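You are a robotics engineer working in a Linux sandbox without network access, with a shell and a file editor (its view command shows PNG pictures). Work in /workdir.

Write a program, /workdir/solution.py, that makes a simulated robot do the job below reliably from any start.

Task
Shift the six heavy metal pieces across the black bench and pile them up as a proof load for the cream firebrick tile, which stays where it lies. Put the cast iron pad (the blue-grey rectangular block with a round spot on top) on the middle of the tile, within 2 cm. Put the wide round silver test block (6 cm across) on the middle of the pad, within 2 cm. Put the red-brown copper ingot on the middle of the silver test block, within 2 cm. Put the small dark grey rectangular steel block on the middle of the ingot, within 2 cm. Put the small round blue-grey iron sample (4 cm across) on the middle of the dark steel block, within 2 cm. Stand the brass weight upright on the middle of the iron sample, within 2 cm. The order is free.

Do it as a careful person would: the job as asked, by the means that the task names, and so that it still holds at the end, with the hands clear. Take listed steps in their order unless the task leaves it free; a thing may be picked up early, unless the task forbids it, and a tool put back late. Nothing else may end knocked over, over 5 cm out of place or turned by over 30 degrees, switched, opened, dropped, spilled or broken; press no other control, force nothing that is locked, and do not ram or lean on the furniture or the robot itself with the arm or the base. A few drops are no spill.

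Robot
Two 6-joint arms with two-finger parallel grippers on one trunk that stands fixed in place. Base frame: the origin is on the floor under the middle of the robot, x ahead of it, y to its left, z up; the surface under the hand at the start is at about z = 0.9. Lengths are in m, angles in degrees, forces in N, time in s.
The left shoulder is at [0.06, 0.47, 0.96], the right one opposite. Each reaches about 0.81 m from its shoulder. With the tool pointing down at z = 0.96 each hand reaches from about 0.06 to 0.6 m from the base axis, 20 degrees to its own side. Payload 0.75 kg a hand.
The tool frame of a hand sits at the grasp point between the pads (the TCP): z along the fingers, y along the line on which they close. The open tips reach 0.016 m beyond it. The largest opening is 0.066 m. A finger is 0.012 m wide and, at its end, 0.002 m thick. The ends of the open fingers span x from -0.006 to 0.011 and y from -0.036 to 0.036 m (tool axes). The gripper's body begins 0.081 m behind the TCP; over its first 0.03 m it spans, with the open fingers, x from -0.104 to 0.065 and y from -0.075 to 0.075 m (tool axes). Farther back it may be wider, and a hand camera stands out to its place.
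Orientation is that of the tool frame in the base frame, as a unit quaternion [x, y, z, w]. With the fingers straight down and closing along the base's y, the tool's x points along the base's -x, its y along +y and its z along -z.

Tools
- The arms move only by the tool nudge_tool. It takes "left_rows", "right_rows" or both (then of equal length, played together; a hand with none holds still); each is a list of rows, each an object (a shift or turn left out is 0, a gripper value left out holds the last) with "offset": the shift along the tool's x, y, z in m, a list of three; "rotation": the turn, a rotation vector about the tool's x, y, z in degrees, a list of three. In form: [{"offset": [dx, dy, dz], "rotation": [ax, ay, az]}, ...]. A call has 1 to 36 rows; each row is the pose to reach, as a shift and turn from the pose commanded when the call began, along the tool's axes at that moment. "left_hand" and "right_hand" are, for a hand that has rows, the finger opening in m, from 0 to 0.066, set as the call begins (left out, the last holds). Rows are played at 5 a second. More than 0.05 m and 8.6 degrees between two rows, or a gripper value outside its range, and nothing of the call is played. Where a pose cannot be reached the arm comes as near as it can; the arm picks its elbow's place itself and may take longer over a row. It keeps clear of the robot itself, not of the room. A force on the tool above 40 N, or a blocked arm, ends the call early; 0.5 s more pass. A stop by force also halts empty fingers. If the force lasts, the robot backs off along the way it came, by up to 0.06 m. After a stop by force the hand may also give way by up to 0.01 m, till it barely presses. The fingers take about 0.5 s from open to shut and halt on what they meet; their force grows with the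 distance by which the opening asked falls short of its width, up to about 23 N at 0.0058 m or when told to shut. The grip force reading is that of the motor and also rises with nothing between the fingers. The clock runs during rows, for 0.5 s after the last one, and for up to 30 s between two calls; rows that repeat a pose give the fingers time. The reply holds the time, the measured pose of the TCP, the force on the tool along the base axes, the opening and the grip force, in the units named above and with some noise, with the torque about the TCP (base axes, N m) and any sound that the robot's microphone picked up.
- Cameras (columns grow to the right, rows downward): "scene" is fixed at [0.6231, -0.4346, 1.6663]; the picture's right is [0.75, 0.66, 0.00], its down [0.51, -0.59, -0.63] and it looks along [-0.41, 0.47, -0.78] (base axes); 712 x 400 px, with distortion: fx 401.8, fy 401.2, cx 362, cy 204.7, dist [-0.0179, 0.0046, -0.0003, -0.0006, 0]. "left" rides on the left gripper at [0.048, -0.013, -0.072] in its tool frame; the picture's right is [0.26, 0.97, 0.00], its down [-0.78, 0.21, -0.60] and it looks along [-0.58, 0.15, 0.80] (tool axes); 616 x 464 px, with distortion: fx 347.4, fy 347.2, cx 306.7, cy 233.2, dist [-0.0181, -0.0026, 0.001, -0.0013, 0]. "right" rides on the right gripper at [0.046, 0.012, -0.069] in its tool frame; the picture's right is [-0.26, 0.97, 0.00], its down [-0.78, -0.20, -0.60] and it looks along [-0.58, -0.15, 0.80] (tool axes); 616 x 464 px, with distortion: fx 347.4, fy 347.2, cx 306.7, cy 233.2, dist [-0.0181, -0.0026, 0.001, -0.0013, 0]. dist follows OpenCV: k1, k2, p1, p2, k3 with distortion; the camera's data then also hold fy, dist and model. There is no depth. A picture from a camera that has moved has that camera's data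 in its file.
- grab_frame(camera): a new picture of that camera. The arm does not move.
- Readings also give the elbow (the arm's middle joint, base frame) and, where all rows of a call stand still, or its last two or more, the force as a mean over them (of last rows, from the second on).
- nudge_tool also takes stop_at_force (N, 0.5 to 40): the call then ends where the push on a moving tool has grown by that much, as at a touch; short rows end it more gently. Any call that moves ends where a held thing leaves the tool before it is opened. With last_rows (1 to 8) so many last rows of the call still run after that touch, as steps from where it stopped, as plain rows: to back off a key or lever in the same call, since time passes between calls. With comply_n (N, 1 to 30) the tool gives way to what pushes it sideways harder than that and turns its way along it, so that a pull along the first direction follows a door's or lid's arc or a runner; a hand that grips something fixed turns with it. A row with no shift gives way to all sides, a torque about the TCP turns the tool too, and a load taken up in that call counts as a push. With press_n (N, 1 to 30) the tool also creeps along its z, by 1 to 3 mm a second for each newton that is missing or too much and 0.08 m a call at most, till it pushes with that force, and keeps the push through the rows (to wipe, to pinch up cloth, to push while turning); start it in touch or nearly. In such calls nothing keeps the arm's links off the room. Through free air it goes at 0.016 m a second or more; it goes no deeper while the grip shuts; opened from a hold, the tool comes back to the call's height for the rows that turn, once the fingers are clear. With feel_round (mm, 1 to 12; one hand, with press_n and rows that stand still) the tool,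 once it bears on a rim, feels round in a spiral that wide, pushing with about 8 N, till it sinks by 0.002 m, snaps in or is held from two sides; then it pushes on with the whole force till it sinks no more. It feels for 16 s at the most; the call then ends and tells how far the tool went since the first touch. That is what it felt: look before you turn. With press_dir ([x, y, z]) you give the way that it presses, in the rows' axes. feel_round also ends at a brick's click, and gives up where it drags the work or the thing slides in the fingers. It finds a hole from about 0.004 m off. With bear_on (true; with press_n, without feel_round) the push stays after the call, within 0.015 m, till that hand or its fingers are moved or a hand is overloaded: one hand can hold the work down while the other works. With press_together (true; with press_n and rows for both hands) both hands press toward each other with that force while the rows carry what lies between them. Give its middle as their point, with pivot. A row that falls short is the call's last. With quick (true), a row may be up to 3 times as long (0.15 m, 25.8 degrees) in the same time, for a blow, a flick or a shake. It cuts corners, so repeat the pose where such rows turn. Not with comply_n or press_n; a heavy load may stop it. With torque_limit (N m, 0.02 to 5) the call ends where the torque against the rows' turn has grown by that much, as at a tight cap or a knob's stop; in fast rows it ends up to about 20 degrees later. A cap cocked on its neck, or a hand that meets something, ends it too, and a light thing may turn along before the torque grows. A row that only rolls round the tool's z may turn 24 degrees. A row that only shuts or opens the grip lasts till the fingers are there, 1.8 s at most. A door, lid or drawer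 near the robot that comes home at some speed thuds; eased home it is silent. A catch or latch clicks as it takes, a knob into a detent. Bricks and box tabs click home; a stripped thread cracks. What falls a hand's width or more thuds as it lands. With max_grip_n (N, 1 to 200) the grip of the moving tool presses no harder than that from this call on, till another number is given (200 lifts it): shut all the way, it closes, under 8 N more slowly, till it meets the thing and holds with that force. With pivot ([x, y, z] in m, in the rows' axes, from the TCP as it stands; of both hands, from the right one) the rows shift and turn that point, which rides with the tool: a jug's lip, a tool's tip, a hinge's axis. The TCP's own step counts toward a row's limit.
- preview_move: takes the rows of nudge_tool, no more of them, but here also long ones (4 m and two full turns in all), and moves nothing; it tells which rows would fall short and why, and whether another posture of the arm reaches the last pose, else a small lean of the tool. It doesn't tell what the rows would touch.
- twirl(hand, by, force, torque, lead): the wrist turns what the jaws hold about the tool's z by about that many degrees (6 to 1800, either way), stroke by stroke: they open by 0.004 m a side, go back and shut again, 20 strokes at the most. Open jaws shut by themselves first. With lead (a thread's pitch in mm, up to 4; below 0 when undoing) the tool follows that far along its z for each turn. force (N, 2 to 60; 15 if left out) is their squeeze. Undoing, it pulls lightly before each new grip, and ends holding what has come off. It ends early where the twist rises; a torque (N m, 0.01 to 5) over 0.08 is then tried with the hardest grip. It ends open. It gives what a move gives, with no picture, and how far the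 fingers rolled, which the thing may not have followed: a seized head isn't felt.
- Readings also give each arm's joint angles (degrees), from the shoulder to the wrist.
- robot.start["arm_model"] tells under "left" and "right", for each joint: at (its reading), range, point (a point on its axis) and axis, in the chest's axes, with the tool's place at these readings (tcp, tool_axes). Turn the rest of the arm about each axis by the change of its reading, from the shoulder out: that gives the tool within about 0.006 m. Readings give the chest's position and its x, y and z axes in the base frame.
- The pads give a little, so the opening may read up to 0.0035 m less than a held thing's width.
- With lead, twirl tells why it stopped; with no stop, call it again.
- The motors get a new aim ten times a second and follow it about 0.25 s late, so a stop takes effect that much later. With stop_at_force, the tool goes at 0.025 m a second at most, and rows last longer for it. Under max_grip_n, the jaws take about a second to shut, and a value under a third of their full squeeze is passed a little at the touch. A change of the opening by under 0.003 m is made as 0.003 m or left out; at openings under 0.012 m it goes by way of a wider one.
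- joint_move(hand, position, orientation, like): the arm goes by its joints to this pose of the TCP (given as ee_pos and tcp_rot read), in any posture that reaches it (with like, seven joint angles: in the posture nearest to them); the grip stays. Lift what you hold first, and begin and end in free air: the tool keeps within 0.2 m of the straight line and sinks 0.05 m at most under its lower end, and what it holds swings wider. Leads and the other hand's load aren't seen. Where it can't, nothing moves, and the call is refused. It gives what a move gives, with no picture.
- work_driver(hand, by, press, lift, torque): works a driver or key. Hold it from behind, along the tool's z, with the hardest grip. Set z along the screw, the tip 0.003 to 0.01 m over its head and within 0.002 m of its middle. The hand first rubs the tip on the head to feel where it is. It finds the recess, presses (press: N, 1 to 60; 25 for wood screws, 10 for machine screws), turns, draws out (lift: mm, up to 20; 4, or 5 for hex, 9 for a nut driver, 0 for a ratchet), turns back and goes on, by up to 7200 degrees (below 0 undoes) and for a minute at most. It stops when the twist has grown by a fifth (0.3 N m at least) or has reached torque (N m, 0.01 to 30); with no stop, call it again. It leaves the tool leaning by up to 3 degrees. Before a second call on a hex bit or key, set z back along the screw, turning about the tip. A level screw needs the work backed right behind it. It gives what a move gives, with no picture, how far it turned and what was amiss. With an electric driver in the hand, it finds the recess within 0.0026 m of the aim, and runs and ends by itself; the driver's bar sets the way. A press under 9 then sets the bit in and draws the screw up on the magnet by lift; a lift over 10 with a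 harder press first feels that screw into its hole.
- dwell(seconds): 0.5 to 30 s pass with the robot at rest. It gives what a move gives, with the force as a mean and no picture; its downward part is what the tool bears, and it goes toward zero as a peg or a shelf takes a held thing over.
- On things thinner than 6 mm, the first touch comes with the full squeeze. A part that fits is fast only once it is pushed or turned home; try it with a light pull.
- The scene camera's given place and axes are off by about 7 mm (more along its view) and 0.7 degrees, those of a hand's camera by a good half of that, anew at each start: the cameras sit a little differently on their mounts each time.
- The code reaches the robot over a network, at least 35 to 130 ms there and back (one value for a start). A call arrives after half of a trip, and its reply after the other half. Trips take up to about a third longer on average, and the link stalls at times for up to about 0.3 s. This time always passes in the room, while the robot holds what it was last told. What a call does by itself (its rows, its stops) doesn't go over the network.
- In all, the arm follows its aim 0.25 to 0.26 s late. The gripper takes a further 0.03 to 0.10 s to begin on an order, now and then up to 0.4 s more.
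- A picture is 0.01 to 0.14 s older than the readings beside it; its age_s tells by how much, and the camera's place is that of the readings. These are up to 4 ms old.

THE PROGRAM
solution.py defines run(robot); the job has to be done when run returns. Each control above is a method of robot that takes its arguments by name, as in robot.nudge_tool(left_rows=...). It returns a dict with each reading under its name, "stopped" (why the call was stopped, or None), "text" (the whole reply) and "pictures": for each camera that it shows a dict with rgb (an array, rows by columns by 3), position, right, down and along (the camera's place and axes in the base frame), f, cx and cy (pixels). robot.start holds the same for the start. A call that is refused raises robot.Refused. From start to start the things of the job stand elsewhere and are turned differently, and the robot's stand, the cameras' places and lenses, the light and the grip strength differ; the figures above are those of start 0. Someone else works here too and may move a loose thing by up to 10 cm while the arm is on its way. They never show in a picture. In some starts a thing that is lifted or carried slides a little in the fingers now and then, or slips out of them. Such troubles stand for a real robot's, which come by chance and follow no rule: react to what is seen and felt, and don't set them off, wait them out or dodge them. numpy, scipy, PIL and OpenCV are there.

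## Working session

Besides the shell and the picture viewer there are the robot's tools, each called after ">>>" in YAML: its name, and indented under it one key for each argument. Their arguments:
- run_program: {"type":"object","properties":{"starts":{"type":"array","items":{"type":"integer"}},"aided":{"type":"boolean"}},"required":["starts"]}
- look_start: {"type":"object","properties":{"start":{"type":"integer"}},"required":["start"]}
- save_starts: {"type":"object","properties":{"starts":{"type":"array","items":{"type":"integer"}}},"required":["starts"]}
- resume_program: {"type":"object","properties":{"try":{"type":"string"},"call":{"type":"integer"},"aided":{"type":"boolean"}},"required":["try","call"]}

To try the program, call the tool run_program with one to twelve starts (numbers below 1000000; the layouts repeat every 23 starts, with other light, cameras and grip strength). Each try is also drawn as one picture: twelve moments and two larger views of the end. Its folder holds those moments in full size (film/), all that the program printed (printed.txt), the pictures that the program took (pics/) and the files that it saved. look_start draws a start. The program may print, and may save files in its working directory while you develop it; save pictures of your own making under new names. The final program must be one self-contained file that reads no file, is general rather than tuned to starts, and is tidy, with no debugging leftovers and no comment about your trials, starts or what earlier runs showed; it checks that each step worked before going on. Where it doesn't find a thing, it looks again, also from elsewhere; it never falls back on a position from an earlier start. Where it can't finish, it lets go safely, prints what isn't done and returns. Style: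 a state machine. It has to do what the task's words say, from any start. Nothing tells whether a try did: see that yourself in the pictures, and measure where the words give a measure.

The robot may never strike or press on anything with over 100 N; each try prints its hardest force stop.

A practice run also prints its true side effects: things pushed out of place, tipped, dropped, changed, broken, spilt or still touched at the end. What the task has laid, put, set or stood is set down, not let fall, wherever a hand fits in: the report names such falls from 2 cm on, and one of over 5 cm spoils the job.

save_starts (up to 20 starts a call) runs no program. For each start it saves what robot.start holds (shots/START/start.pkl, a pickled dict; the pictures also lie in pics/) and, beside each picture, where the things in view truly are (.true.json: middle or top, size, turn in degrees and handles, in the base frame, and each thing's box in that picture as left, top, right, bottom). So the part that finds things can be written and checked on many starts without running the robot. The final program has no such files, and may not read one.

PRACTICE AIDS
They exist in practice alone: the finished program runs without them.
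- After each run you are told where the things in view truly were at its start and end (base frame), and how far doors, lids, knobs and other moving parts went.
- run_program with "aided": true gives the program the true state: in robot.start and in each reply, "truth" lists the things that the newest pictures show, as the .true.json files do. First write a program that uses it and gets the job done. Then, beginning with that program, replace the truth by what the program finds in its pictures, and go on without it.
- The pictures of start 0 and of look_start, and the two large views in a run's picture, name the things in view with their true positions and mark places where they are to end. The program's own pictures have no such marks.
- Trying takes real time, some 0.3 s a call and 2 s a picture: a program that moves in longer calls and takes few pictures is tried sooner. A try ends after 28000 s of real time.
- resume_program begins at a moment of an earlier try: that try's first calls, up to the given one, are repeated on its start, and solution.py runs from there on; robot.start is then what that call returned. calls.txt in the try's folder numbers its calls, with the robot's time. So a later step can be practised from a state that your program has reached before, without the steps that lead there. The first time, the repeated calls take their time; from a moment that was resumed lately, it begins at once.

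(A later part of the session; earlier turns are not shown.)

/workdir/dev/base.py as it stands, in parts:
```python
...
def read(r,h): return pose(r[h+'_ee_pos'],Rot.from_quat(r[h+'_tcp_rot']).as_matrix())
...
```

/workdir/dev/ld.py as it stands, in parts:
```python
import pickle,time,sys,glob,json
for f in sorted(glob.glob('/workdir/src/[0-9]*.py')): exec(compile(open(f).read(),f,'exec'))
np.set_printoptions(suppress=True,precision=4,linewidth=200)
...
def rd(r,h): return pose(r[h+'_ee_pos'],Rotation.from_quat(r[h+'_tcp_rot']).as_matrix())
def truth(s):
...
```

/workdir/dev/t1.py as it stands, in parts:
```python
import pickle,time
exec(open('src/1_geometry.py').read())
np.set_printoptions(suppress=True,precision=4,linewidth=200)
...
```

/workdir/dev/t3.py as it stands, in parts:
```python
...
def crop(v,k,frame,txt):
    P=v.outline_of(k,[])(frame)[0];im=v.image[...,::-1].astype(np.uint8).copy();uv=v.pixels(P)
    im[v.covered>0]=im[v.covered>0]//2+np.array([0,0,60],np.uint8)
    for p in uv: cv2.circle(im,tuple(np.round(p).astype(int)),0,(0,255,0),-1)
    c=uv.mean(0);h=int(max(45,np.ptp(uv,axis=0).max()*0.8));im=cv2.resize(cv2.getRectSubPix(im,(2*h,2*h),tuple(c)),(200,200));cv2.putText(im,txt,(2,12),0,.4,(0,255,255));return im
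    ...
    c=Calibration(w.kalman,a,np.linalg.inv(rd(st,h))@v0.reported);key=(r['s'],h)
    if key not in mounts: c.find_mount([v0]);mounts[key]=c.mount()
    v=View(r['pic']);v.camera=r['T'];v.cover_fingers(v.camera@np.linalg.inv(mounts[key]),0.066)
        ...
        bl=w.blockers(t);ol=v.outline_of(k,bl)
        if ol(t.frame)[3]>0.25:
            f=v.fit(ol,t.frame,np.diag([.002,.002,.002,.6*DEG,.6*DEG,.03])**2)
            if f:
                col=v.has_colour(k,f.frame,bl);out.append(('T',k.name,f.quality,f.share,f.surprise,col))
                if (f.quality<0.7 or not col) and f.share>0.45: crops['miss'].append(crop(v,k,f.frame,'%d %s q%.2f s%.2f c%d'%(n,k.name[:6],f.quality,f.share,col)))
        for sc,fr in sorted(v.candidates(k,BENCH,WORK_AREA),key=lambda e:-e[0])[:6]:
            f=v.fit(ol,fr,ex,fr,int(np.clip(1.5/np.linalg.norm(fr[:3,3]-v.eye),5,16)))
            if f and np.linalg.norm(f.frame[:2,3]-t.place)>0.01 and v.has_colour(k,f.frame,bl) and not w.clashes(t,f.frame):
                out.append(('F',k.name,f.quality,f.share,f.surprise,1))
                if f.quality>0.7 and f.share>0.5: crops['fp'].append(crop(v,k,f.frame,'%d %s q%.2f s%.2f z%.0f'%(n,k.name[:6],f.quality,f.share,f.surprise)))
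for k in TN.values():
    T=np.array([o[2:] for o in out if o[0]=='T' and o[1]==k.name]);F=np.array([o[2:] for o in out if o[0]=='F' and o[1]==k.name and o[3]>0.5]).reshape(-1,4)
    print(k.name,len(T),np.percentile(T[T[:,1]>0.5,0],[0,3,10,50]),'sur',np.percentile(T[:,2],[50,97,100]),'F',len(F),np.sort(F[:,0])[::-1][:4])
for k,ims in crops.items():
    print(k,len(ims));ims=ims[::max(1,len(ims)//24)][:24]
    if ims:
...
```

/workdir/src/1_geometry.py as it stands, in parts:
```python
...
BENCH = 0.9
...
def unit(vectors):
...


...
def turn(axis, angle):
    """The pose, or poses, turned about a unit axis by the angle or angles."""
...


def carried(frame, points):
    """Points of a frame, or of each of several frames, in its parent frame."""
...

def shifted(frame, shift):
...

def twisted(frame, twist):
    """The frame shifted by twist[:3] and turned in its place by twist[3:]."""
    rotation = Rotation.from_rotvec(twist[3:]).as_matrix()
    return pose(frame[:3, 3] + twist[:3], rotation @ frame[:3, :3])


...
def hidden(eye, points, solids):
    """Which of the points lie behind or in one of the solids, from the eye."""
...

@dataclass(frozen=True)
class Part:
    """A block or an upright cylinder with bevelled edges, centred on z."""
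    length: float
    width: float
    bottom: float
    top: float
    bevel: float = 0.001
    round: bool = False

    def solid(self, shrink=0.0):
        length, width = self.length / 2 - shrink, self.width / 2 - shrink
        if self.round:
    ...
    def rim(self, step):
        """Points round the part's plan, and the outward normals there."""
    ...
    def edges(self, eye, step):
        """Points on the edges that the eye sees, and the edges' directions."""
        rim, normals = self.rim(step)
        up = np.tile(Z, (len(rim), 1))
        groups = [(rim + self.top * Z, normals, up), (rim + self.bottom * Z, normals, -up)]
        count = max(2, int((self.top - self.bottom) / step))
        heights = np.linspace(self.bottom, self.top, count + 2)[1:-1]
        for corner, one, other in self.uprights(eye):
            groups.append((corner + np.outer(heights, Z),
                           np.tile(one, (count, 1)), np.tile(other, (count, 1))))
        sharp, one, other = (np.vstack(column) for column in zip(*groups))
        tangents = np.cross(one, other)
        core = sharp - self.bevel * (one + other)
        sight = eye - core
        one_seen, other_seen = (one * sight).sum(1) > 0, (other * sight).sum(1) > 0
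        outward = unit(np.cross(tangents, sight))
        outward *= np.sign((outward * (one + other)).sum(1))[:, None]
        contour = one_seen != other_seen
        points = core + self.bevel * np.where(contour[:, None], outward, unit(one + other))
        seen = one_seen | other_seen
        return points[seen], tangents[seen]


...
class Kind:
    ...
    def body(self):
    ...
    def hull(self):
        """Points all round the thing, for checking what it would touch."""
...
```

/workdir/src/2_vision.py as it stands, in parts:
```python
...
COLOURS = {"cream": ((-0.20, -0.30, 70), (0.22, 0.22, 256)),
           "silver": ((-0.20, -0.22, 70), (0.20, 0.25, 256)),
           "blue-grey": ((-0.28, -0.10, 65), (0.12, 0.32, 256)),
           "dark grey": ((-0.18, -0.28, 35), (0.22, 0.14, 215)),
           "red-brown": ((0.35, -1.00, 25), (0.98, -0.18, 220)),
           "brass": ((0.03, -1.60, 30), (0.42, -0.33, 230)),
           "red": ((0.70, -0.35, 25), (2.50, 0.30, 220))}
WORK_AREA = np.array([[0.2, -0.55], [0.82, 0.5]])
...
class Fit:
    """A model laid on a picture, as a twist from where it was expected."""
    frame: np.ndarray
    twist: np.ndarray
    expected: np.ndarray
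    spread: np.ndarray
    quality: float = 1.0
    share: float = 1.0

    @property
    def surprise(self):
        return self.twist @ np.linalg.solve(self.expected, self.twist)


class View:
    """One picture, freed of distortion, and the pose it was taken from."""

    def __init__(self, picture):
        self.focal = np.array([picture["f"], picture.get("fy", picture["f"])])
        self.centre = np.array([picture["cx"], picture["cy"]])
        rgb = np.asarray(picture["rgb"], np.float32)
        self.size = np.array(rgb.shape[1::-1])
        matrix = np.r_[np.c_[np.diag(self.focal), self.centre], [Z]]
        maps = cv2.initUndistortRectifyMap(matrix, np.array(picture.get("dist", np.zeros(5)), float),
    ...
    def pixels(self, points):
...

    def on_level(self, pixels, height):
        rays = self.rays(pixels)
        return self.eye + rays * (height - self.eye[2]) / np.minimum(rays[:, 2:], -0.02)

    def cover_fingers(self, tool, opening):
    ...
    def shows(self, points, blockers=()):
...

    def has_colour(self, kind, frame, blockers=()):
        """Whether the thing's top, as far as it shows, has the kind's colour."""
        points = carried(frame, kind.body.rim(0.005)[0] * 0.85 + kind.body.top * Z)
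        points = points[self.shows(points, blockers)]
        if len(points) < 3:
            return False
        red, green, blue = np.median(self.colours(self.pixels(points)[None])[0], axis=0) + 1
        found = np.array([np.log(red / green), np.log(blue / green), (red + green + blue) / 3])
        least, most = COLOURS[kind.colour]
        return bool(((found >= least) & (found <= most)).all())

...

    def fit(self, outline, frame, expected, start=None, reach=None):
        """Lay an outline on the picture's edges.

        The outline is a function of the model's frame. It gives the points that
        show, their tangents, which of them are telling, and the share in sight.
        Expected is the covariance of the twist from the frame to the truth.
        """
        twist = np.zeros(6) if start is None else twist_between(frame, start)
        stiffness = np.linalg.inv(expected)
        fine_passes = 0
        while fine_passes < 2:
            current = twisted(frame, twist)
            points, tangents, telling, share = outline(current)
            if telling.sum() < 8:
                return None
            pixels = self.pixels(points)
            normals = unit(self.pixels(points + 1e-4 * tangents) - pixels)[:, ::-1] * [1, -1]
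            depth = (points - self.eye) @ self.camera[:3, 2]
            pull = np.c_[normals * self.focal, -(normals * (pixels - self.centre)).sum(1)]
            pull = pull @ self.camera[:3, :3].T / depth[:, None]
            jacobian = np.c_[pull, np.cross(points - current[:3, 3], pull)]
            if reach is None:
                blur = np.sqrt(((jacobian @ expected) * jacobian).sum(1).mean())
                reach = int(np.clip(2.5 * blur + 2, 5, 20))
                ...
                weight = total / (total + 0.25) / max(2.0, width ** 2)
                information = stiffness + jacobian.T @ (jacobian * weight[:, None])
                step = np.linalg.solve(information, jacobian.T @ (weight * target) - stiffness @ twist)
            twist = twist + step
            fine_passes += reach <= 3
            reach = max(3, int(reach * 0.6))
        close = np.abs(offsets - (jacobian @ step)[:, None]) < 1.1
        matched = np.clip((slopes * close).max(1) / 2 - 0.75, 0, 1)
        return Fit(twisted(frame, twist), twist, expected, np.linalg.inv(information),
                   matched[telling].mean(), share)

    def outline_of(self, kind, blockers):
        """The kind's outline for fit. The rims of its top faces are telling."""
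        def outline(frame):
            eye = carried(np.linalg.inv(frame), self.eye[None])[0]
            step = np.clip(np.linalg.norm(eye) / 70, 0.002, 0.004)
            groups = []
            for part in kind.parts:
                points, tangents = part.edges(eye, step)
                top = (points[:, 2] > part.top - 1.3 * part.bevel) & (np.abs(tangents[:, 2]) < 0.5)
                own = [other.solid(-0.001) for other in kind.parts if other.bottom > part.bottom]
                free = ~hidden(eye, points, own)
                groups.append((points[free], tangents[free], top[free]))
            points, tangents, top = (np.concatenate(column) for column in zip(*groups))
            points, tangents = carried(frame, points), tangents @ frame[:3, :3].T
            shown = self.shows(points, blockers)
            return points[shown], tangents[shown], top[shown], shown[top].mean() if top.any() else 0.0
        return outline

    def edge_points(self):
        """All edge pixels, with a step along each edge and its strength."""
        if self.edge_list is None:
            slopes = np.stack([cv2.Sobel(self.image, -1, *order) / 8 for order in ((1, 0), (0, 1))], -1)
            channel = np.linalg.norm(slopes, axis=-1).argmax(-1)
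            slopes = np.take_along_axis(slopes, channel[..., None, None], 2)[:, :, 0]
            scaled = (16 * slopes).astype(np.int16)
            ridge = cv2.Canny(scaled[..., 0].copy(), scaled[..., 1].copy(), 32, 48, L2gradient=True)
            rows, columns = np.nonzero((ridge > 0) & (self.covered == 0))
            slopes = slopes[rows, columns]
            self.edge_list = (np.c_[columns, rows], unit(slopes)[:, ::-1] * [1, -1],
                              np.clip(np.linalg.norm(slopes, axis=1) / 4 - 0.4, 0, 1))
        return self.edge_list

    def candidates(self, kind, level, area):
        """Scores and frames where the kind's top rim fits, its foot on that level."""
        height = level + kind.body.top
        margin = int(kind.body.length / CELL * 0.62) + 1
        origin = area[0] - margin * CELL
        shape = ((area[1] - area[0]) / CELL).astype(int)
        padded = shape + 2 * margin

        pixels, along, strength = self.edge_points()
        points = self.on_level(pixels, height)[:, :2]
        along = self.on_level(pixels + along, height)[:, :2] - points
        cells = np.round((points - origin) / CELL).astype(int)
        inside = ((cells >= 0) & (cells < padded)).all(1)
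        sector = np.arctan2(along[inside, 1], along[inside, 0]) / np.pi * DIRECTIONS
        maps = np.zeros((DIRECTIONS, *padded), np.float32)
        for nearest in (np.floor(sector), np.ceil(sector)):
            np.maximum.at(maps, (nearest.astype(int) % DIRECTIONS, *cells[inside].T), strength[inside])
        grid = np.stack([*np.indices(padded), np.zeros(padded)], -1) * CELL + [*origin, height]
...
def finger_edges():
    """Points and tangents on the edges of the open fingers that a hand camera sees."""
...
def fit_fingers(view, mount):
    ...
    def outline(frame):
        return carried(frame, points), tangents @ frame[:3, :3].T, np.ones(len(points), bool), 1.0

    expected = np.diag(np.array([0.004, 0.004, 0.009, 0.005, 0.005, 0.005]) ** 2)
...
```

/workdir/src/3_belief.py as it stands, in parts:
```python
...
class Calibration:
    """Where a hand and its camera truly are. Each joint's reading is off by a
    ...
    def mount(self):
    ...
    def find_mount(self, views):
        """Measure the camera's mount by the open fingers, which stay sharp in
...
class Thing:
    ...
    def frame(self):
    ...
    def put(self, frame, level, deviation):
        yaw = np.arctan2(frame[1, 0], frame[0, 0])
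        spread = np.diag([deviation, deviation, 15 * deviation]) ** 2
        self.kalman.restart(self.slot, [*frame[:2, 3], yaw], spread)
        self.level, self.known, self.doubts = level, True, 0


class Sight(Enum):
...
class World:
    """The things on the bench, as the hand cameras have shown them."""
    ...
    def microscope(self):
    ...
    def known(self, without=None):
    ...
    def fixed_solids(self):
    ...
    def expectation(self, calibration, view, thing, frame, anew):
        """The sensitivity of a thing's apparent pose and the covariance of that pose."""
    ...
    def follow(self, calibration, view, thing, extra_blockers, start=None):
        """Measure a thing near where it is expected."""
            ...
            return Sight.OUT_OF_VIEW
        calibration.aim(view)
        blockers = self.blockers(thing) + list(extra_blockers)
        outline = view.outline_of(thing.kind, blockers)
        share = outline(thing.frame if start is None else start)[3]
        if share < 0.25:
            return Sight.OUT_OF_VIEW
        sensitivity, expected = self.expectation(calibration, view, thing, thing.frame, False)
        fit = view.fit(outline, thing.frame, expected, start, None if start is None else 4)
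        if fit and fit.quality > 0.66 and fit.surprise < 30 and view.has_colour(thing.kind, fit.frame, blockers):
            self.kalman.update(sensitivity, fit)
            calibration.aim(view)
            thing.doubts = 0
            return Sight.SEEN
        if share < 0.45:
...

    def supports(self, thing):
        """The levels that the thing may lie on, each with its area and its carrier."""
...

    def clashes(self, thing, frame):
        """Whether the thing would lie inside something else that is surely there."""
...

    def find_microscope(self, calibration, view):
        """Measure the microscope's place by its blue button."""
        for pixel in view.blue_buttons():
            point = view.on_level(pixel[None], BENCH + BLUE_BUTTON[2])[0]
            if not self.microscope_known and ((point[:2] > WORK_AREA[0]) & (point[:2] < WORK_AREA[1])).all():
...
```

View /workdir/dev/m1.png

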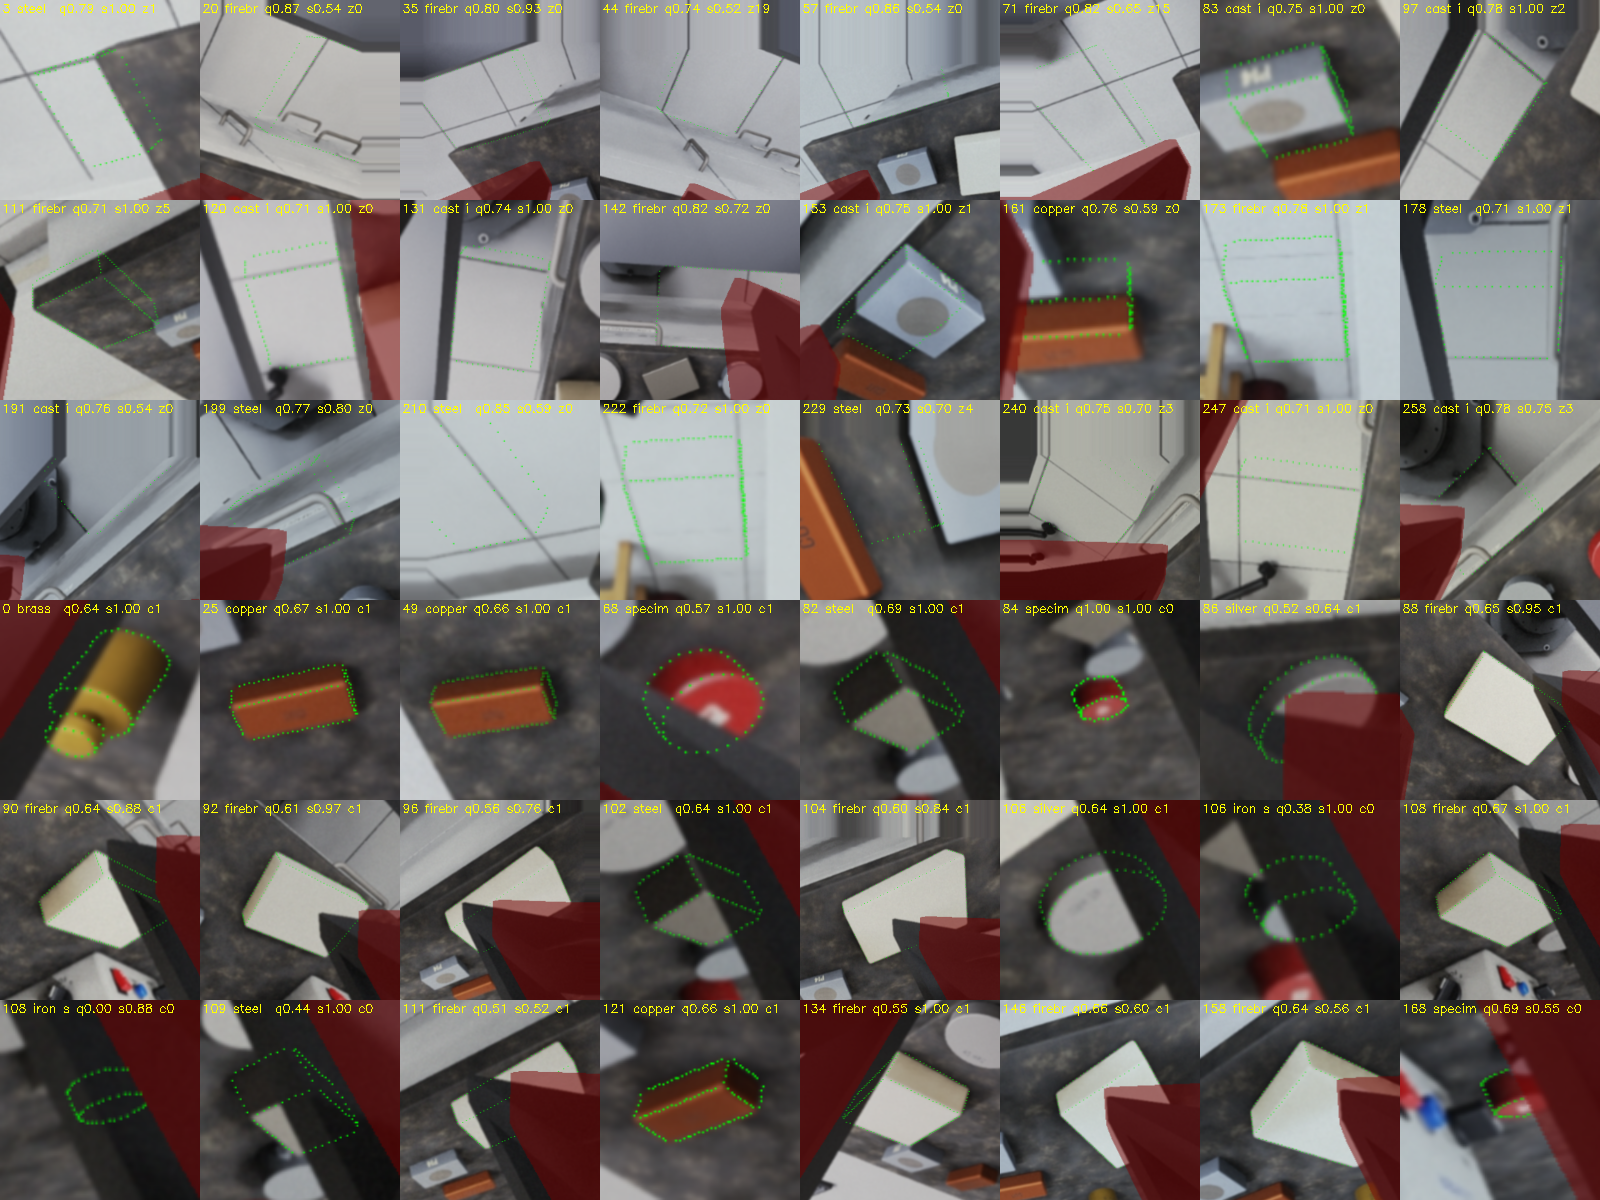

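```bash
cd /workdir; cat > dev/t4.py <<'E'
exec(open('dev/ld.py').read())
ims=[]
for s,h,sel in((0,'right',slice(0,6)),(0,'right',slice(0,33)),(4,'left',slice(0,6))):
    log=pickle.load(open(f'runs/004_start{s}/log.pkl','rb'));st=log[0][1]
    views=[View(e[2]['pictures'][h]) for e in log if e[0]=='pic' and e[1]==h][sel]
    w=World();a=Arm(st['arm_model'][h],np.array(st['chest position']));v=View(st['pictures'][h])
    c=Calibration(w.kalman,a,np.linalg.inv(rd(st,h))@v.reported);c.find_mount(views);print(w.kalman.mean[c.mount_slot]*1e3)
    m=np.mean([v.image for v in views],0);v.camera=c.mount();v.cover_fingers(np.eye(4),0.066)
    im=cv2.resize(np.clip(m[...,::-1]*1.8,0,255).astype(np.uint8),None,fx=1,fy=1)
    for p in v.pixels(finger_edges()[0]): cv2.circle(im,tuple(np.round(p).astype(int)),1,(0,255,0),-1)
    cv2.drawContours(im,cv2.findContours(v.covered,0,1)[0],-1,(0,0,255),1);ims.append(im)
cv2.imwrite('dev/m1.png',np.hstack(ims))
E
python dev/t4.py
```

```text
[ -1.2892  -0.3398 -14.7824   0.2     -0.4605  -4.8934]
[ -1.2241  -0.4179 -14.588    0.5835  -0.8332  -3.5833]
[-0.8995 -2.0562  2.831   2.0212  0.0126 -0.2417]
```

View /workdir/dev/m1.png

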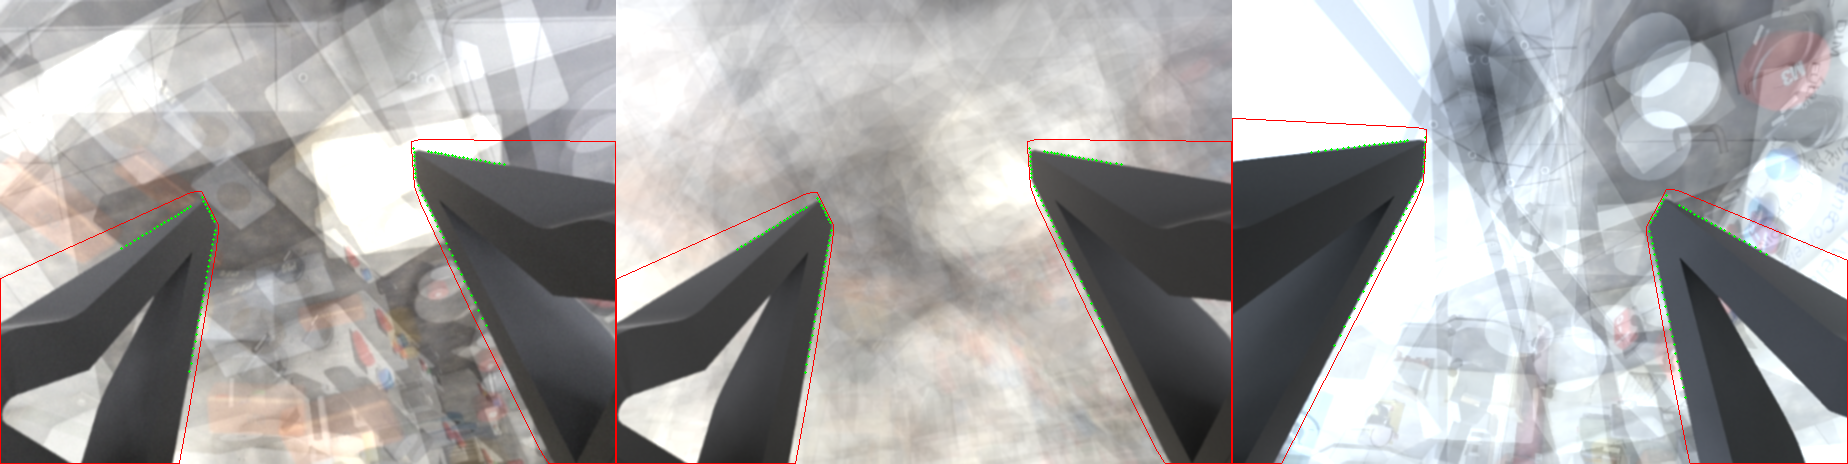

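```bash
cd /workdir; cat > dev/ed.py <<'E'
def sub(f,a,b,n=1):
    s=open(f).read()
    assert s.count(a)>=1 and (n==0 or s.count(a)==n),(f,s.count(a),a[:70])
    open(f,'w').write(s.replace(a,b))
def cut(f,a,b,new):
    s=open(f).read();i=s.index(a);j=s.index(b,i+1) if b else len(s)
    assert s.count(a)==1,(s.count(a),a)
    open(f,'w').write(s[:i]+new+s[j:])
G,V,B,P,M,J=['/workdir/src/'+n for n in('1_geometry.py','2_vision.py','3_belief.py','4_planning.py','5_motion.py','6_job.py')]
E
python - <<'E'
import sys;sys.path.insert(0,'dev')
from ed import *
sub(G,'''"""Points on the edges that the eye sees, and the edges' directions."""''','''"""Points on the edges that the eye sees, the edges' directions there,
        and which of the points lie on the contour."""''')
sub(G,"return points[seen], tangents[seen]","return points[seen], tangents[seen], contour[seen]")
sub(V,'''class View:
    """One''','''@dataclass
class Outline:
    """The points of a model's edges that show in a view."""
    points: np.ndarray
    tangents: np.ndarray
    on_top: np.ndarray
    on_contour: np.ndarray
    share: float = 1.0


class View:
    """One''')
cut(V,"    def has_colour","    def fit(",'''    def top_colours(self, kind, frame, blockers):
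        points = carried(frame, kind.body.rim(0.004)[0] * 0.85 + kind.body.top * Z)
        points = points[self.shows(points, blockers)]
        return self.colours(self.pixels(points)[None])[0] + 1 if len(points) > 2 else None

    def has_colour(self, kind, frame, blockers=()):
        """Whether the thing's top, as far as it shows, evenly has the kind's colour."""
        colours = self.top_colours(kind, frame, blockers)
        if colours is None:
            return False
        red, green, blue = middle = np.median(colours, axis=0)
        found = np.array([np.log(red / green), np.log(blue / green), middle.mean()])
        least, most = COLOURS[kind.colour]
        even = np.linalg.norm(colours - middle, axis=1) < 0.33 * np.linalg.norm(middle)
        return bool(((found >= least) & (found <= most)).all() and even.mean() > 0.65)

    def stands_out(self, kind, frame, blockers):
        """Whether the dark bench shows round most of the thing."""
        outline = self.outline_of(kind, blockers)(frame)
        pixels = self.pixels(outline.points[outline.on_contour])
        middle = self.pixels(frame[:3, 3] + kind.height / 2 * Z)
        around = self.colours((pixels + 7 * unit(pixels - middle))[None])[0]
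        top = np.median(self.top_colours(kind, frame, blockers), axis=0)
        return (around.max(axis=1) < 0.85 * top.max()).mean() > 0.7

    def edges_across(self, pixels, normals, reach):
        """The offsets and slopes of the edges on short lines through the pixels.
        A thin line, with the same colour on both sides, is no edge."""
        steps = np.arange(-reach - 4, reach + 4.01, 0.5)
        across = pixels[:, None] + steps[:, None] * normals[:, None]
        along = 1.5 * normals[:, None, ::-1] * [1, -1]
        profile = sum(self.colours(across + k * along) for k in (-1, 0, 1)) / 3
        slope = np.linalg.norm(profile[:, 8:-6] - profile[:, 6:-8], axis=2) / np.sqrt(3)
        contrast = np.linalg.norm(profile[:, 16:] - profile[:, :-16], axis=2) / np.sqrt(3)
        before, here, after = slope[:, :-2], slope[:, 1:-1], slope[:, 2:]
        peak = (here > before) & (here >= after)
        offsets = steps[8:-8] + 0.25 * (before - after) / np.minimum(before - 2 * here + after, -1e-6)
        return np.where(peak, offsets, 0), np.minimum(here, contrast / 2.5) * peak

''')
sub(V,'''        The outline is a function of the model's frame. It gives the points that
        show, their tangents, which of them are telling, and the share in sight.
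        Expected is the covariance of the twist from the frame to the truth.
''','''        The outline is a function of the model's frame. Expected is the covariance
        of the twist from the frame to the truth. The quality is the share of the
        top rim, or of the contour, that has found an edge.
''')
sub(V,'''            points, tangents, telling, share = outline(current)
            if telling.sum() < 8:
                return None
''','''            shown = outline(current)
            points, tangents = shown.points, shown.tangents
            if shown.on_top.sum() < 8 or shown.on_contour.sum() < 4:
                return None
''')
sub(V,'''        return Fit(twisted(frame, twist), twist, expected, np.linalg.inv(information),
                   matched[telling].mean(), share)
''','''        quality = max(matched[shown.on_top].mean(), matched[shown.on_contour].sum()
                      / max(shown.on_contour.sum(), shown.on_top.sum()))
        return Fit(twisted(frame, twist), twist, expected, np.linalg.inv(information), quality, shown.share)
''')
cut(V,"    def outline_of","    def edge_points",'''    def outline_of(self, kind, blockers):
        """The kind's outline as a function of its frame."""
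        def outline(frame):
            eye = carried(np.linalg.inv(frame), self.eye[None])[0]
            step = np.clip(np.linalg.norm(eye) / 70, 0.002, 0.004)
            groups = []
            for part in kind.parts:
                points, tangents, contour = part.edges(eye, step)
                top = (points[:, 2] > part.top - 1.3 * part.bevel) & (np.abs(tangents[:, 2]) < 0.5)
                free = ~hidden(eye, points, [other.solid(-0.001) for other in kind.parts
                                             if other.bottom > part.bottom])
                groups.append((points[free], tangents[free], top[free], contour[free]))
            points, tangents, top, contour = (np.concatenate(column) for column in zip(*groups))
            points, tangents = carried(frame, points), tangents @ frame[:3, :3].T
            shown = self.shows(points, blockers)
            return Outline(points[shown], tangents[shown], top[shown], contour[shown],
                           (shown & top).sum() / max(top.sum(), 1))
        return outline

''')
sub(V,'''        return carried(frame, points), tangents @ frame[:3, :3].T, np.ones(len(points), bool), 1.0
''','''        every = np.ones(len(points), bool)
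        return Outline(carried(frame, points), tangents @ frame[:3, :3].T, every, every)
''')
sub(B,"else start)[3]","else start).share")
sub(B,'''                    and view.has_colour(thing.kind, fit.frame, blockers)
''','''                    and view.has_colour(thing.kind, fit.frame, blockers)
                    and (level > BENCH or view.stands_out(thing.kind, fit.frame, blockers))
''')
f='dev/t3.py'
sub(f,"(frame)[0]","(frame).points");sub(f,"ol(t.frame)[3]","ol(t.frame).share")
sub(f,"if key not in mounts: c.find_mount([v0]);","if key not in mounts: c.find_mount([View(x['pic']) for x in R if x['s']==r['s'] and x['h']==h][:8]);")
sub(f,"and not w.clashes(t,f.frame):","and v.stands_out(k,f.frame,bl) and not w.clashes(t,f.frame):")
sub(f,"col=v.has_colour(k,f.frame,bl);","col=v.has_colour(k,f.frame,bl);col=col and v.stands_out(k,f.frame,bl)+0.5;")
sub(f,"if (f.quality<0.7 or not col) and f.share>0.45:","if (f.quality<0.8 or col<1) and f.share>0.55:")
sub(f,"c%d'%(n,k.name[:6],f.quality,f.share,col)","c%.1f'%(n,k.name[:6],f.quality,f.share,col)")
sub(f,"f.quality>0.7 and f.share>0.5","f.quality>0.78 and f.share>0.5")
sub(f,"len(ims)//24)][:24]","len(ims)//16)][:16]")
E
time python dev/t3.py; python -c "
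import cv2,numpy as np
cv2.imwrite('dev/m1.png',np.vstack([cv2.imread('dev/fp.png'),cv2.imread('dev/miss.png')]))"
```

```text
cast iron pad 154 [0.7922 0.8751 0.9097 0.9854] sur [0.7672 3.3022 8.0236] F 166 [0.9091 0.86   0.8414 0.8317]
firebrick tile 198 [0.7246 0.8182 0.9276 1.    ] sur [ 1.5399  8.5168 15.193 ] F 176 [1.     1.     0.9667 0.9431]
silver test block 179 [0.8767 0.9317 0.9574 0.9787] sur [0.3311 1.1214 1.4865] F 16 [0.7308 0.7097 0.6429 0.64  ]
copper ingot 149 [0.6757 0.7222 0.8486 0.9997] sur [1.5044 5.6027 8.3526] F 27 [1.     1.     0.9828 0.7633]
steel block 148 [0.7859 0.9038 0.9762 1.    ] sur [0.1637 1.8888 5.3316] F 63 [0.9545 0.92   0.881  0.881 ]
iron sample 131 [0.775  0.8125 0.8755 0.9688] sur [0.4237 0.8956 1.3466] F 10 [0.6899 0.6853 0.5483 0.5017]
brass weight 101 [0.8507 0.8786 0.8971 0.9851] sur [0.2125 0.5348 1.3778] F 28 [0.5939 0.5323 0.491  0.4857]
specimen mount 94 [0.6048 0.8998 0.9645 1.    ] sur [0.2715 1.4375 1.6567] F 5 [0.8    0.7889 0.7059 0.6149]
fp 44
miss 83
real	2m57.417s
user	2m56.533s
sys	0m2.400s
```

View /workdir/dev/m1.png

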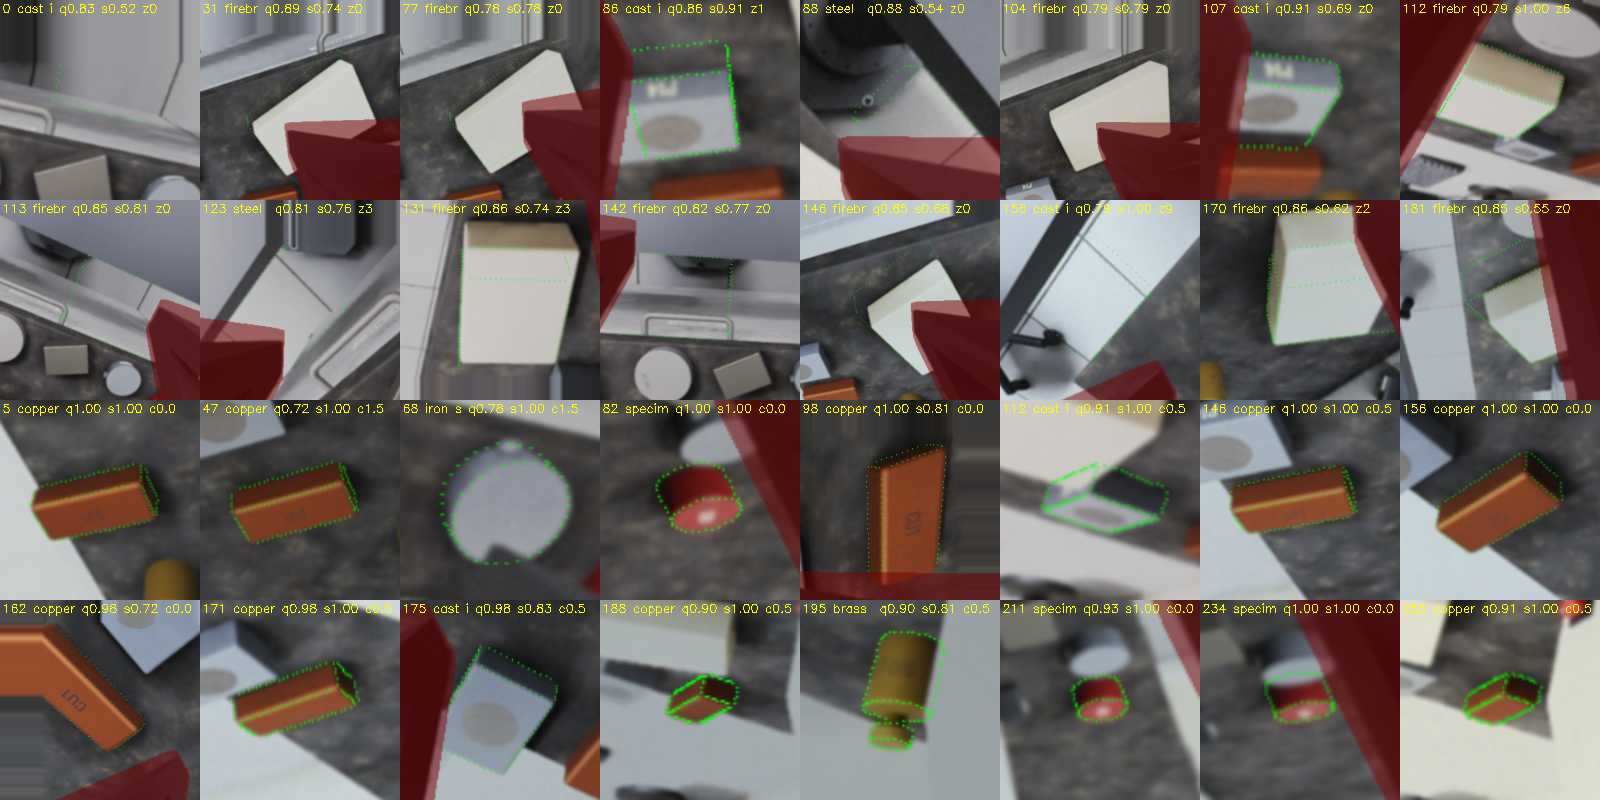

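```bash
cd /workdir; python - <<'E'
import sys;sys.path.insert(0,'dev')
from ed import *
sub(V,'''        points = carried(frame, kind.body.rim(0.004)[0] * 0.85 + kind.body.top * Z)
''','''        rim, normals = kind.body.rim(0.004)
        points = carried(frame, 0.95 * rim - (kind.body.bevel + 0.0025) * normals + kind.body.top * Z)
''')
sub(V,'''    quality: float = 1.0
    share: float = 1.0

''','''    top_match: float = 1.0
    contour_match: float = 1.0
    share: float = 1.0

    @property
    def match(self):
        return max(self.top_match, self.contour_match)

''')
sub(V,'''The quality is the share of the
        top rim, or of the contour, that has found an edge.''','''The matches are the shares of
        the top rim and of the contour that have found an edge.''')
sub(V,'''        quality = max(matched[shown.on_top].mean(), matched[shown.on_contour].sum()
                      / max(shown.on_contour.sum(), shown.on_top.sum()))
        return Fit(twisted(frame, twist), twist, expected, np.linalg.inv(information), quality, shown.share)
''','''        return Fit(twisted(frame, twist), twist, expected, np.linalg.inv(information),
                   matched[shown.on_top].mean(), matched[shown.on_contour].mean(), shown.share)
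''')
sub(V,"shown.on_contour.sum() < 4","shown.on_contour.sum() < 8")
f='dev/t3.py'
s=open(f).read().replace("f.quality,f.share,f.surprise,col","f.match,f.share,f.surprise,col,f.top_match,f.contour_match,np.sqrt(np.linalg.eigvalsh(f.spread[:2,:2]).max()),0,n")
s=s.replace("f.quality,f.share,f.surprise,1)","f.match,f.share,f.surprise,1,f.top_match,f.contour_match,np.sqrt(np.linalg.eigvalsh(f.spread[:2,:2]).max()),np.linalg.norm(f.frame[:2,3]-t.place),n)").replace('f.quality','f.match')
s=s.replace("BENCH,WORK_AREA)","BENCH,np.array([w.microscope[:2]+[BENCH_FRONT,BENCH_RIGHT],WORK_AREA[1]]) if w.microscope_known else WORK_AREA)").replace("reshape(-1,4)","reshape(-1,9)")
s+="pickle.dump(out,open('dev/t3.pkl','wb'))\n"
open(f,'w').write(s)
E
time python dev/t3.py; cat > dev/t3b.py <<'E'
import pickle,numpy as np
np.set_printoptions(suppress=True,precision=2,linewidth=200)
out=pickle.load(open('dev/t3.pkl','rb'))
for k in sorted(set(o[1] for o in out)):
    T=np.array([o[2:] for o in out if o[0]=='T' and o[1]==k and o[3]>0.55],float);F=np.array([o[2:] for o in out if o[0]=='F' and o[1]==k and o[3]>0.55]).reshape(-1,9)
    print(k,'top',np.percentile(T[:,4],[2,10,50]),'con',np.percentile(T[:,5],[2,10,50]),'mean',np.percentile(T[:,4:6].mean(1),[2,10,50]),'col',(T[:,3]==0).sum(),(T[:,3]==.5).sum(),len(T))
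    for f in F[np.argsort(-F[:,4:6].mean(1))][:4]:
        if f[4:6].mean()>0.72: print('     F share %.2f top %.2f con %.2f sig %.1f dist %.0f n %d'%(f[1],f[4],f[5],f[6]*1e3,f[7]*1e3,f[8]))
E
python dev/t3b.py
```

```text
Traceback (most recent call last):
  File "/workdir/dev/t3.py", line 17, in <module>
    if key not in mounts: c.find_mount([View(x['pic']) for x in R if x['s']==r['s'] and x['h']==h][:8]);mounts[key]=c.mount()
                          ~~~~~~~~~~~~^^^^^^^^^^^^^^^^^^^^^^^^^^^^^^^^^^^^^^^^^^^^^^^^^^^^^^^^^^^^^^^^^
  File "/workdir/src/3_belief.py", line 98, in find_mount
    return fit.quality > 0.6
           ^^^^^^^^^^^
AttributeError: 'Fit' object has no attribute 'quality'

real	0m1.002s
user	0m0.963s
sys	0m0.292s
Traceback (most recent call last):
  File "/workdir/dev/t3b.py", line 3, in <module>
    out=pickle.load(open('dev/t3.pkl','rb'))
                    ~~~~^^^^^^^^^^^^^^^^^^^
FileNotFoundError: [Errno 2] No such file or directory: 'dev/t3.pkl'
```

```bash
cd /workdir; sed -i 's/fit.quality/fit.match/g' src/3_belief.py; time python dev/t3.py >/dev/null; python dev/t3b.py
```

```text
brass weight top [0.68 0.77 0.98] con [0.81 0.82 0.9 ] mean [0.79 0.83 0.92] col 0 3 91
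cast iron pad top [0.79 0.87 0.98] con [0.72 0.77 0.92] mean [0.82 0.84 0.94] col 0 23 136
     F share 0.69 top 0.81 con 0.91 sig 3.2 dist 15 n 107
     F share 0.57 top 0.75 con 0.77 sig 0.5 dist 14 n 166
     F share 0.91 top 0.86 con 0.66 sig 2.3 dist 15 n 86
     F share 0.62 top 0.78 con 0.69 sig 1.7 dist 14 n 156
copper ingot top [0.64 0.76 1.  ] con [0.56 0.62 0.85] mean [0.69 0.76 0.9 ] col 1 18 131
     F share 1.00 top 1.00 con 1.00 sig 3.1 dist 12 n 101
     F share 1.00 top 0.98 con 0.96 sig 2.6 dist 10 n 83
     F share 1.00 top 1.00 con 0.88 sig 3.5 dist 10 n 111
firebrick tile top [0.6  0.67 0.9 ] con [0.7  0.82 1.  ] mean [0.77 0.82 0.9 ] col 0 0 157
     F share 0.77 top 0.75 con 1.00 sig 2.7 dist 12 n 190
     F share 0.68 top 0.69 con 1.00 sig 3.2 dist 13 n 184
     F share 0.62 top 0.97 con 0.69 sig 0.8 dist 22 n 122
     F share 0.69 top 0.91 con 0.67 sig 2.5 dist 24 n 182
iron sample top [0.8  0.88 0.97] con [0.54 0.59 0.69] mean [0.69 0.76 0.82] col 0 1 123
silver test block top [0.92 0.96 0.98] con [0.71 0.76 0.88] mean [0.84 0.88 0.93] col 0 1 128
specimen mount top [0.69 0.91 1.  ] con [0.81 0.89 0.96] mean [0.8  0.93 0.97] col 7 0 77
steel block top [0.88 0.98 1.  ] con [0.45 0.6  0.75] mean [0.71 0.78 0.87] col 0 2 128
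     F share 0.60 top 0.92 con 0.84 sig 6.5 dist 568 n 155
real	2m29.697s
user	2m29.988s
sys	0m1.216s
```

```bash
cd /workdir; python - <<'E'
import sys;sys.path.insert(0,'dev')
from ed import *
sub(V,'"red": ((0.70, -0.35, 25)','"red": ((0.50, -0.30, 25)')
cut(B,"    def supports(","    def find_microscope",'''    def bench_area(self):
        if not self.microscope_known:
            return WORK_AREA
        return np.array([self.microscope[:2] + [BENCH_FRONT, BENCH_RIGHT], WORK_AREA[1]])

    def supports(self, thing):
        """The levels that the thing may lie on, each with its area."""
        result = [(BENCH, self.bench_area())]
        if thing.kind in PILE[1:]:
            for other in self.known(thing):
                if other.kind is TILE or other.level > BENCH:
                    reach = other.kind.body.length / 2 + 0.008
                    result.append((other.top, other.place + np.array([[-reach], [reach]])))
        return result

    def clashes(self, thing, frame):
        """Whether the thing would lie inside something else that is surely there."""
        points = carried(frame, thing.kind.hull() * [0.6, 0.6, 0.5] + thing.kind.height / 4 * Z)
        solids = self.fixed_solids() + [solid for other in self.known(thing) if other.doubts == 0
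                                        for solid in other.solids()]
        return any(((points @ solid[:, :3].T + solid[:, 3]).max(1) < 0).any() for solid in solids)

    def search(self, calibration, view, thing, extra_blockers):
        """Look for a thing all over the view, and enter it where it is found."""
        kind = thing.kind
        calibration.aim(view)
        unsure = self.unsure(calibration, view)
        if unsure and kind not in (TILE, PAD, TEST_BLOCK, INGOT):
            return False
        found = []
        for level, area in self.supports(thing)[:1 if unsure else None]:
            for height in level + np.arange(-0.03, 0.031, 0.012) if unsure else (level,):
                if view.eye[2] > height + kind.body.top + 0.015:
                    found += [(score, level, start) for score, start in view.candidates(kind, height, area)]
        blockers = self.blockers(thing) + list(extra_blockers)
        outline = view.outline_of(kind, blockers)
        best, best_merit = None, 0.0
        for _, level, start in sorted(found, key=lambda entry: -entry[0])[:8]:
            frame = on_level(start, level)
            expected = self.expectation(calibration, view, thing, frame, True)[1]
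            reach = int(np.clip((3.0 if unsure else 1.5) / np.linalg.norm(start[:3, 3] - view.eye), 5, 16))
            fit = view.fit(outline, frame, expected, start, reach)
            if fit is None or fit.match < 0.82 or fit.surprise > 25:
                continue
            both = (fit.top_match + fit.contour_match) / 2
            if unsure:
                sound = both > 0.8 and fit.share > 0.85
            else:
                sound = (both > 0.72 and fit.share > 0.58 and np.trace(fit.spread[:2, :2]) < 0.006 ** 2
                         and not self.clashes(thing, on_level(fit.frame, level)))
            merit = both + fit.share / 4 - fit.surprise / 200
            if (sound and merit > best_merit and view.has_colour(kind, fit.frame, blockers)
                    and (level > BENCH or kind in (INGOT, WEIGHT) or view.stands_out(kind, fit.frame, blockers))):
                best, best_merit = (level, fit.frame), merit
        if best is None:
            return False
        level, frame = best
        if thing.known and level == thing.level:
            if frame[:3, 0] @ thing.frame[:3, 0] < 0:
                frame = frame @ turn(Z, np.pi)
            if self.follow(calibration, view, thing, extra_blockers, frame) is Sight.SEEN:
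                return True
        thing.put(frame, level, 0.03)
        return self.follow(calibration, view, thing, extra_blockers, frame) is Sight.SEEN

''')
sub(B,'''        calibration.aim(view)
        blockers = self.blockers(thing) + list(extra_blockers)
        outline = view.outline_of(thing.kind, blockers)
        share''','''        calibration.aim(view)
        if start is not None and thing.kind.body.round:
            start = start @ turn(Z, -heading(start))
        blockers = self.blockers(thing) + list(extra_blockers)
        outline = view.outline_of(thing.kind, blockers)
        share''')
sub(B,'''        yaw = np.arctan2(frame[1, 0], frame[0, 0])
''','')
sub(B,"[*frame[:2, 3], yaw], spread","[*frame[:2, 3], heading(frame)], spread")
sub(G,'''def twisted(''','''def on_level(frame, level):
    return shifted(frame, (level - frame[2, 3]) * Z)


def heading(frame):
    return np.arctan2(frame[1, 0], frame[0, 0])


def twisted(''')
sub(V,"def on_level(self","def at_height(self");sub(V,"self.on_level(","self.at_height(",0);sub(B,"view.on_level(","view.at_height(",0)
E
python dev/t2.py 0 4 6
```

```text
left True [ 2.2014  1.7305  7.7856 -0.2793 -3.036   0.3092] [0.6145 0.5941 0.5299 3.4973 3.4741 1.3949] 0.28
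right True [ -1.2693  -0.3648 -14.7597   0.0928  -0.5952  -4.7351] [0.6467 0.6159 0.566  4.1452 4.21   2.0226] 0.26
r 0 ...S.... 1.9s corr 27.7 mm 6.13 deg
r 1 .S.S.... 0.5s corr 6.6 mm 2.20 deg
r 2 SSSS...S 0.4s corr 6.7 mm 2.61 deg
r 3 SS.S.... 0.2s corr 11.6 mm 1.49 deg
r 4 SSSS...S 0.3s corr 3.4 mm 0.95 deg
r 5 SSS....S 0.2s corr 1.3 mm 0.28 deg
r 8 SS...... 0.2s corr 2.6 mm 0.52 deg
r 30 SS.Sm.S. 0.2s corr 0.5 mm 0.13 deg
r 31 .S.Sm... 0.2s corr 0.5 mm 0.10 deg
[('cast ', [-1.6, 10.5]), ('fireb', [-6.0, 8.7]), ('silve', [-10.3, 8.1]), ('coppe', [-1.2, 13.1]), ('steel', [29.4, -258.4]), ('brass', [-4.5, 15.8]), ('speci', [-17.0, 3.8])] [-0.0092  0.0097  0.    ]
l 0 S...SS.. 0.6s corr 18.1 mm 2.83 deg
l 1 ..S.SS.S 0.1s corr 23.9 mm 2.78 deg
l 2 S.S.S... 0.2s corr 4.4 mm 1.73 deg
l 3 ..S.S... 0.1s corr 1.8 mm 0.39 deg
l 4 SSSSS... 0.1s corr 2.0 mm 0.75 deg
l 5 S.S.S... 0.1s corr 0.7 mm 0.88 deg
l 12 ..S.SS.S 0.1s corr 2.1 mm 0.62 deg
[('cast ', [6.3, -0.3]), ('fireb', [5.6, 0.4]), ('silve', [5.9, 0.5]), ('coppe', [7.1, -0.4]), ('steel', [6.1, 0.8]), ('iron ', [6.3, 1.2]), ('brass', [6.3, 0.3]), ('speci', [5.4, 0.9])] [0.0079 0.0012 0.    ]
left True [-0.8986 -2.056   2.8292  1.9881 -0.0068 -0.2243] [0.6289 0.603  0.5379 3.7152 3.7204 1.5041] 0.26
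right True [-0.5846  0.6515 -4.989  -1.2444 -2.355  -0.0938] [0.6393 0.6148 0.5511 3.902  3.8843 1.6678] 0.24
r 0 ........ 1.4s corr 0.0 mm 0.00 deg
r 1 ...S.... 1.6s corr 14.5 mm 3.59 deg
r 2 ...S..S. 1.8s corr 12.6 mm 1.29 deg
r 3 SSSSSSS. 0.6s corr 5.0 mm 3.02 deg
r 4 SSSSSSS. 0.1s corr 3.5 mm 0.86 deg
r 5 SS.S..S. 0.1s corr 1.2 mm 0.28 deg
[('cast ', [-11.8, 5.1]), ('fireb', [-14.7, 5.8]), ('silve', [-16.9, 5.6]), ('coppe', [-11.5, 6.4]), ('steel', [-18.2, 3.8]), ('iron ', [-19.9, 3.4]), ('brass', [-13.6, 8.5]), ('speci', [-21.2, -1.0])] [-0.0179  0.0048  0.    ]
l 0 ........ 1.1s corr 0.0 mm 0.00 deg
l 1 S....... 0.5s corr 13.2 mm 0.94 deg
l 2 SSS.SS.. 0.1s corr 5.3 mm 1.51 deg
l 3 ..S.S... 0.1s corr 5.6 mm 0.55 deg
l 4 S.S.SS.. 0.1s corr 1.7 mm 0.11 deg
l 5 S.S.SS.. 0.1s corr 0.5 mm 0.19 deg
l 12 SSSSSS.S 0.1s corr 3.2 mm 0.27 deg
[('cast ', [-5.2, -4.1]), ('fireb', [-3.6, -2.8]), ('silve', [-2.6, -2.3]), ('coppe', [-4.3, -4.9]), ('steel', [-1.3, -2.0]), ('iron ', [0.3, -1.6]), ('brass', [-3.1, -5.1]), ('speci', [0.3, -1.7])] [ 0.001  -0.0024  0.    ]
left True [-1.5331 -2.7402 -1.7894  1.3104 -2.6816 -5.1338] [0.6353 0.6095 0.5458 3.8405 3.8381 1.5924] 0.26
right True [ 0.2372 -1.0394 -7.5314  0.9983 -3.0097  3.873 ] [0.6407 0.6159 0.5556 3.9652 3.9404 1.701 ] 0.27
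r 0 ...SS... 1.7s corr 16.5 mm 2.61 deg
r 1 ..SSSS.. 0.4s corr 10.6 mm 3.64 deg
r 2 ...SS.S. 0.3s corr 3.5 mm 1.04 deg
r 3 S.SSSS.. 0.4s corr 3.1 mm 0.82 deg
r 4 S.SSSSS. 0.2s corr 2.5 mm 0.32 deg
r 5 S..SS.S. 0.2s corr 2.0 mm 0.87 deg
r 6 S..SS.S. 0.2s corr 2.3 mm 0.52 deg
r 7 S.SSm... 0.3s corr 3.1 mm 0.41 deg
r 13 S...m... 0.3s corr 1.1 mm 0.14 deg
r 16 S..Sm.S. 0.3s corr 1.0 mm 0.42 deg
r 18 S..Sm... 0.3s corr 1.4 mm 0.21 deg
r 19 S..SS.S. 0.2s corr 2.5 mm 0.39 deg
[('cast ', [-4.0, -6.3]), ('fireb', [-5.1, -5.9]), ('silve', [-6.0, -6.3]), ('coppe', [-4.2, -6.1]), ('steel', [-6.0, -9.0]), ('iron ', [-6.3, -7.4]), ('brass', [-5.3, -5.5]), ('speci', [-7.8, -14.6])] [-0.0047 -0.0069  0.    ]
l 0 ..S..... 0.9s corr 2.4 mm 2.72 deg
l 1 ........ 1.3s corr 0.0 mm 0.00 deg
l 2 ........ 1.4s corr 0.0 mm 0.00 deg
l 3 ........ 1.3s corr 0.0 mm 0.00 deg
l 4 S....... 0.5s corr 8.1 mm 1.81 deg
l 5 SSS..S.. 0.1s corr 2.3 mm 0.50 deg
l 6 ..S.S... 0.1s corr 3.1 mm 0.15 deg
l 12 S.S.SS.S 0.1s corr 2.2 mm 0.45 deg
[('cast ', [-4.8, -1.7]), ('fireb', [-5.7, -1.4]), ('silve', [-6.5, -0.9]), ('coppe', [-4.6, -1.3]), ('steel', [-6.5, -0.7]), ('iron ', [-6.7, -0.3]), ('brass', [-5.6, -0.5]), ('speci', [-7.5, 0.0])] [-0.0046 -0.0001  0.    ]
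```

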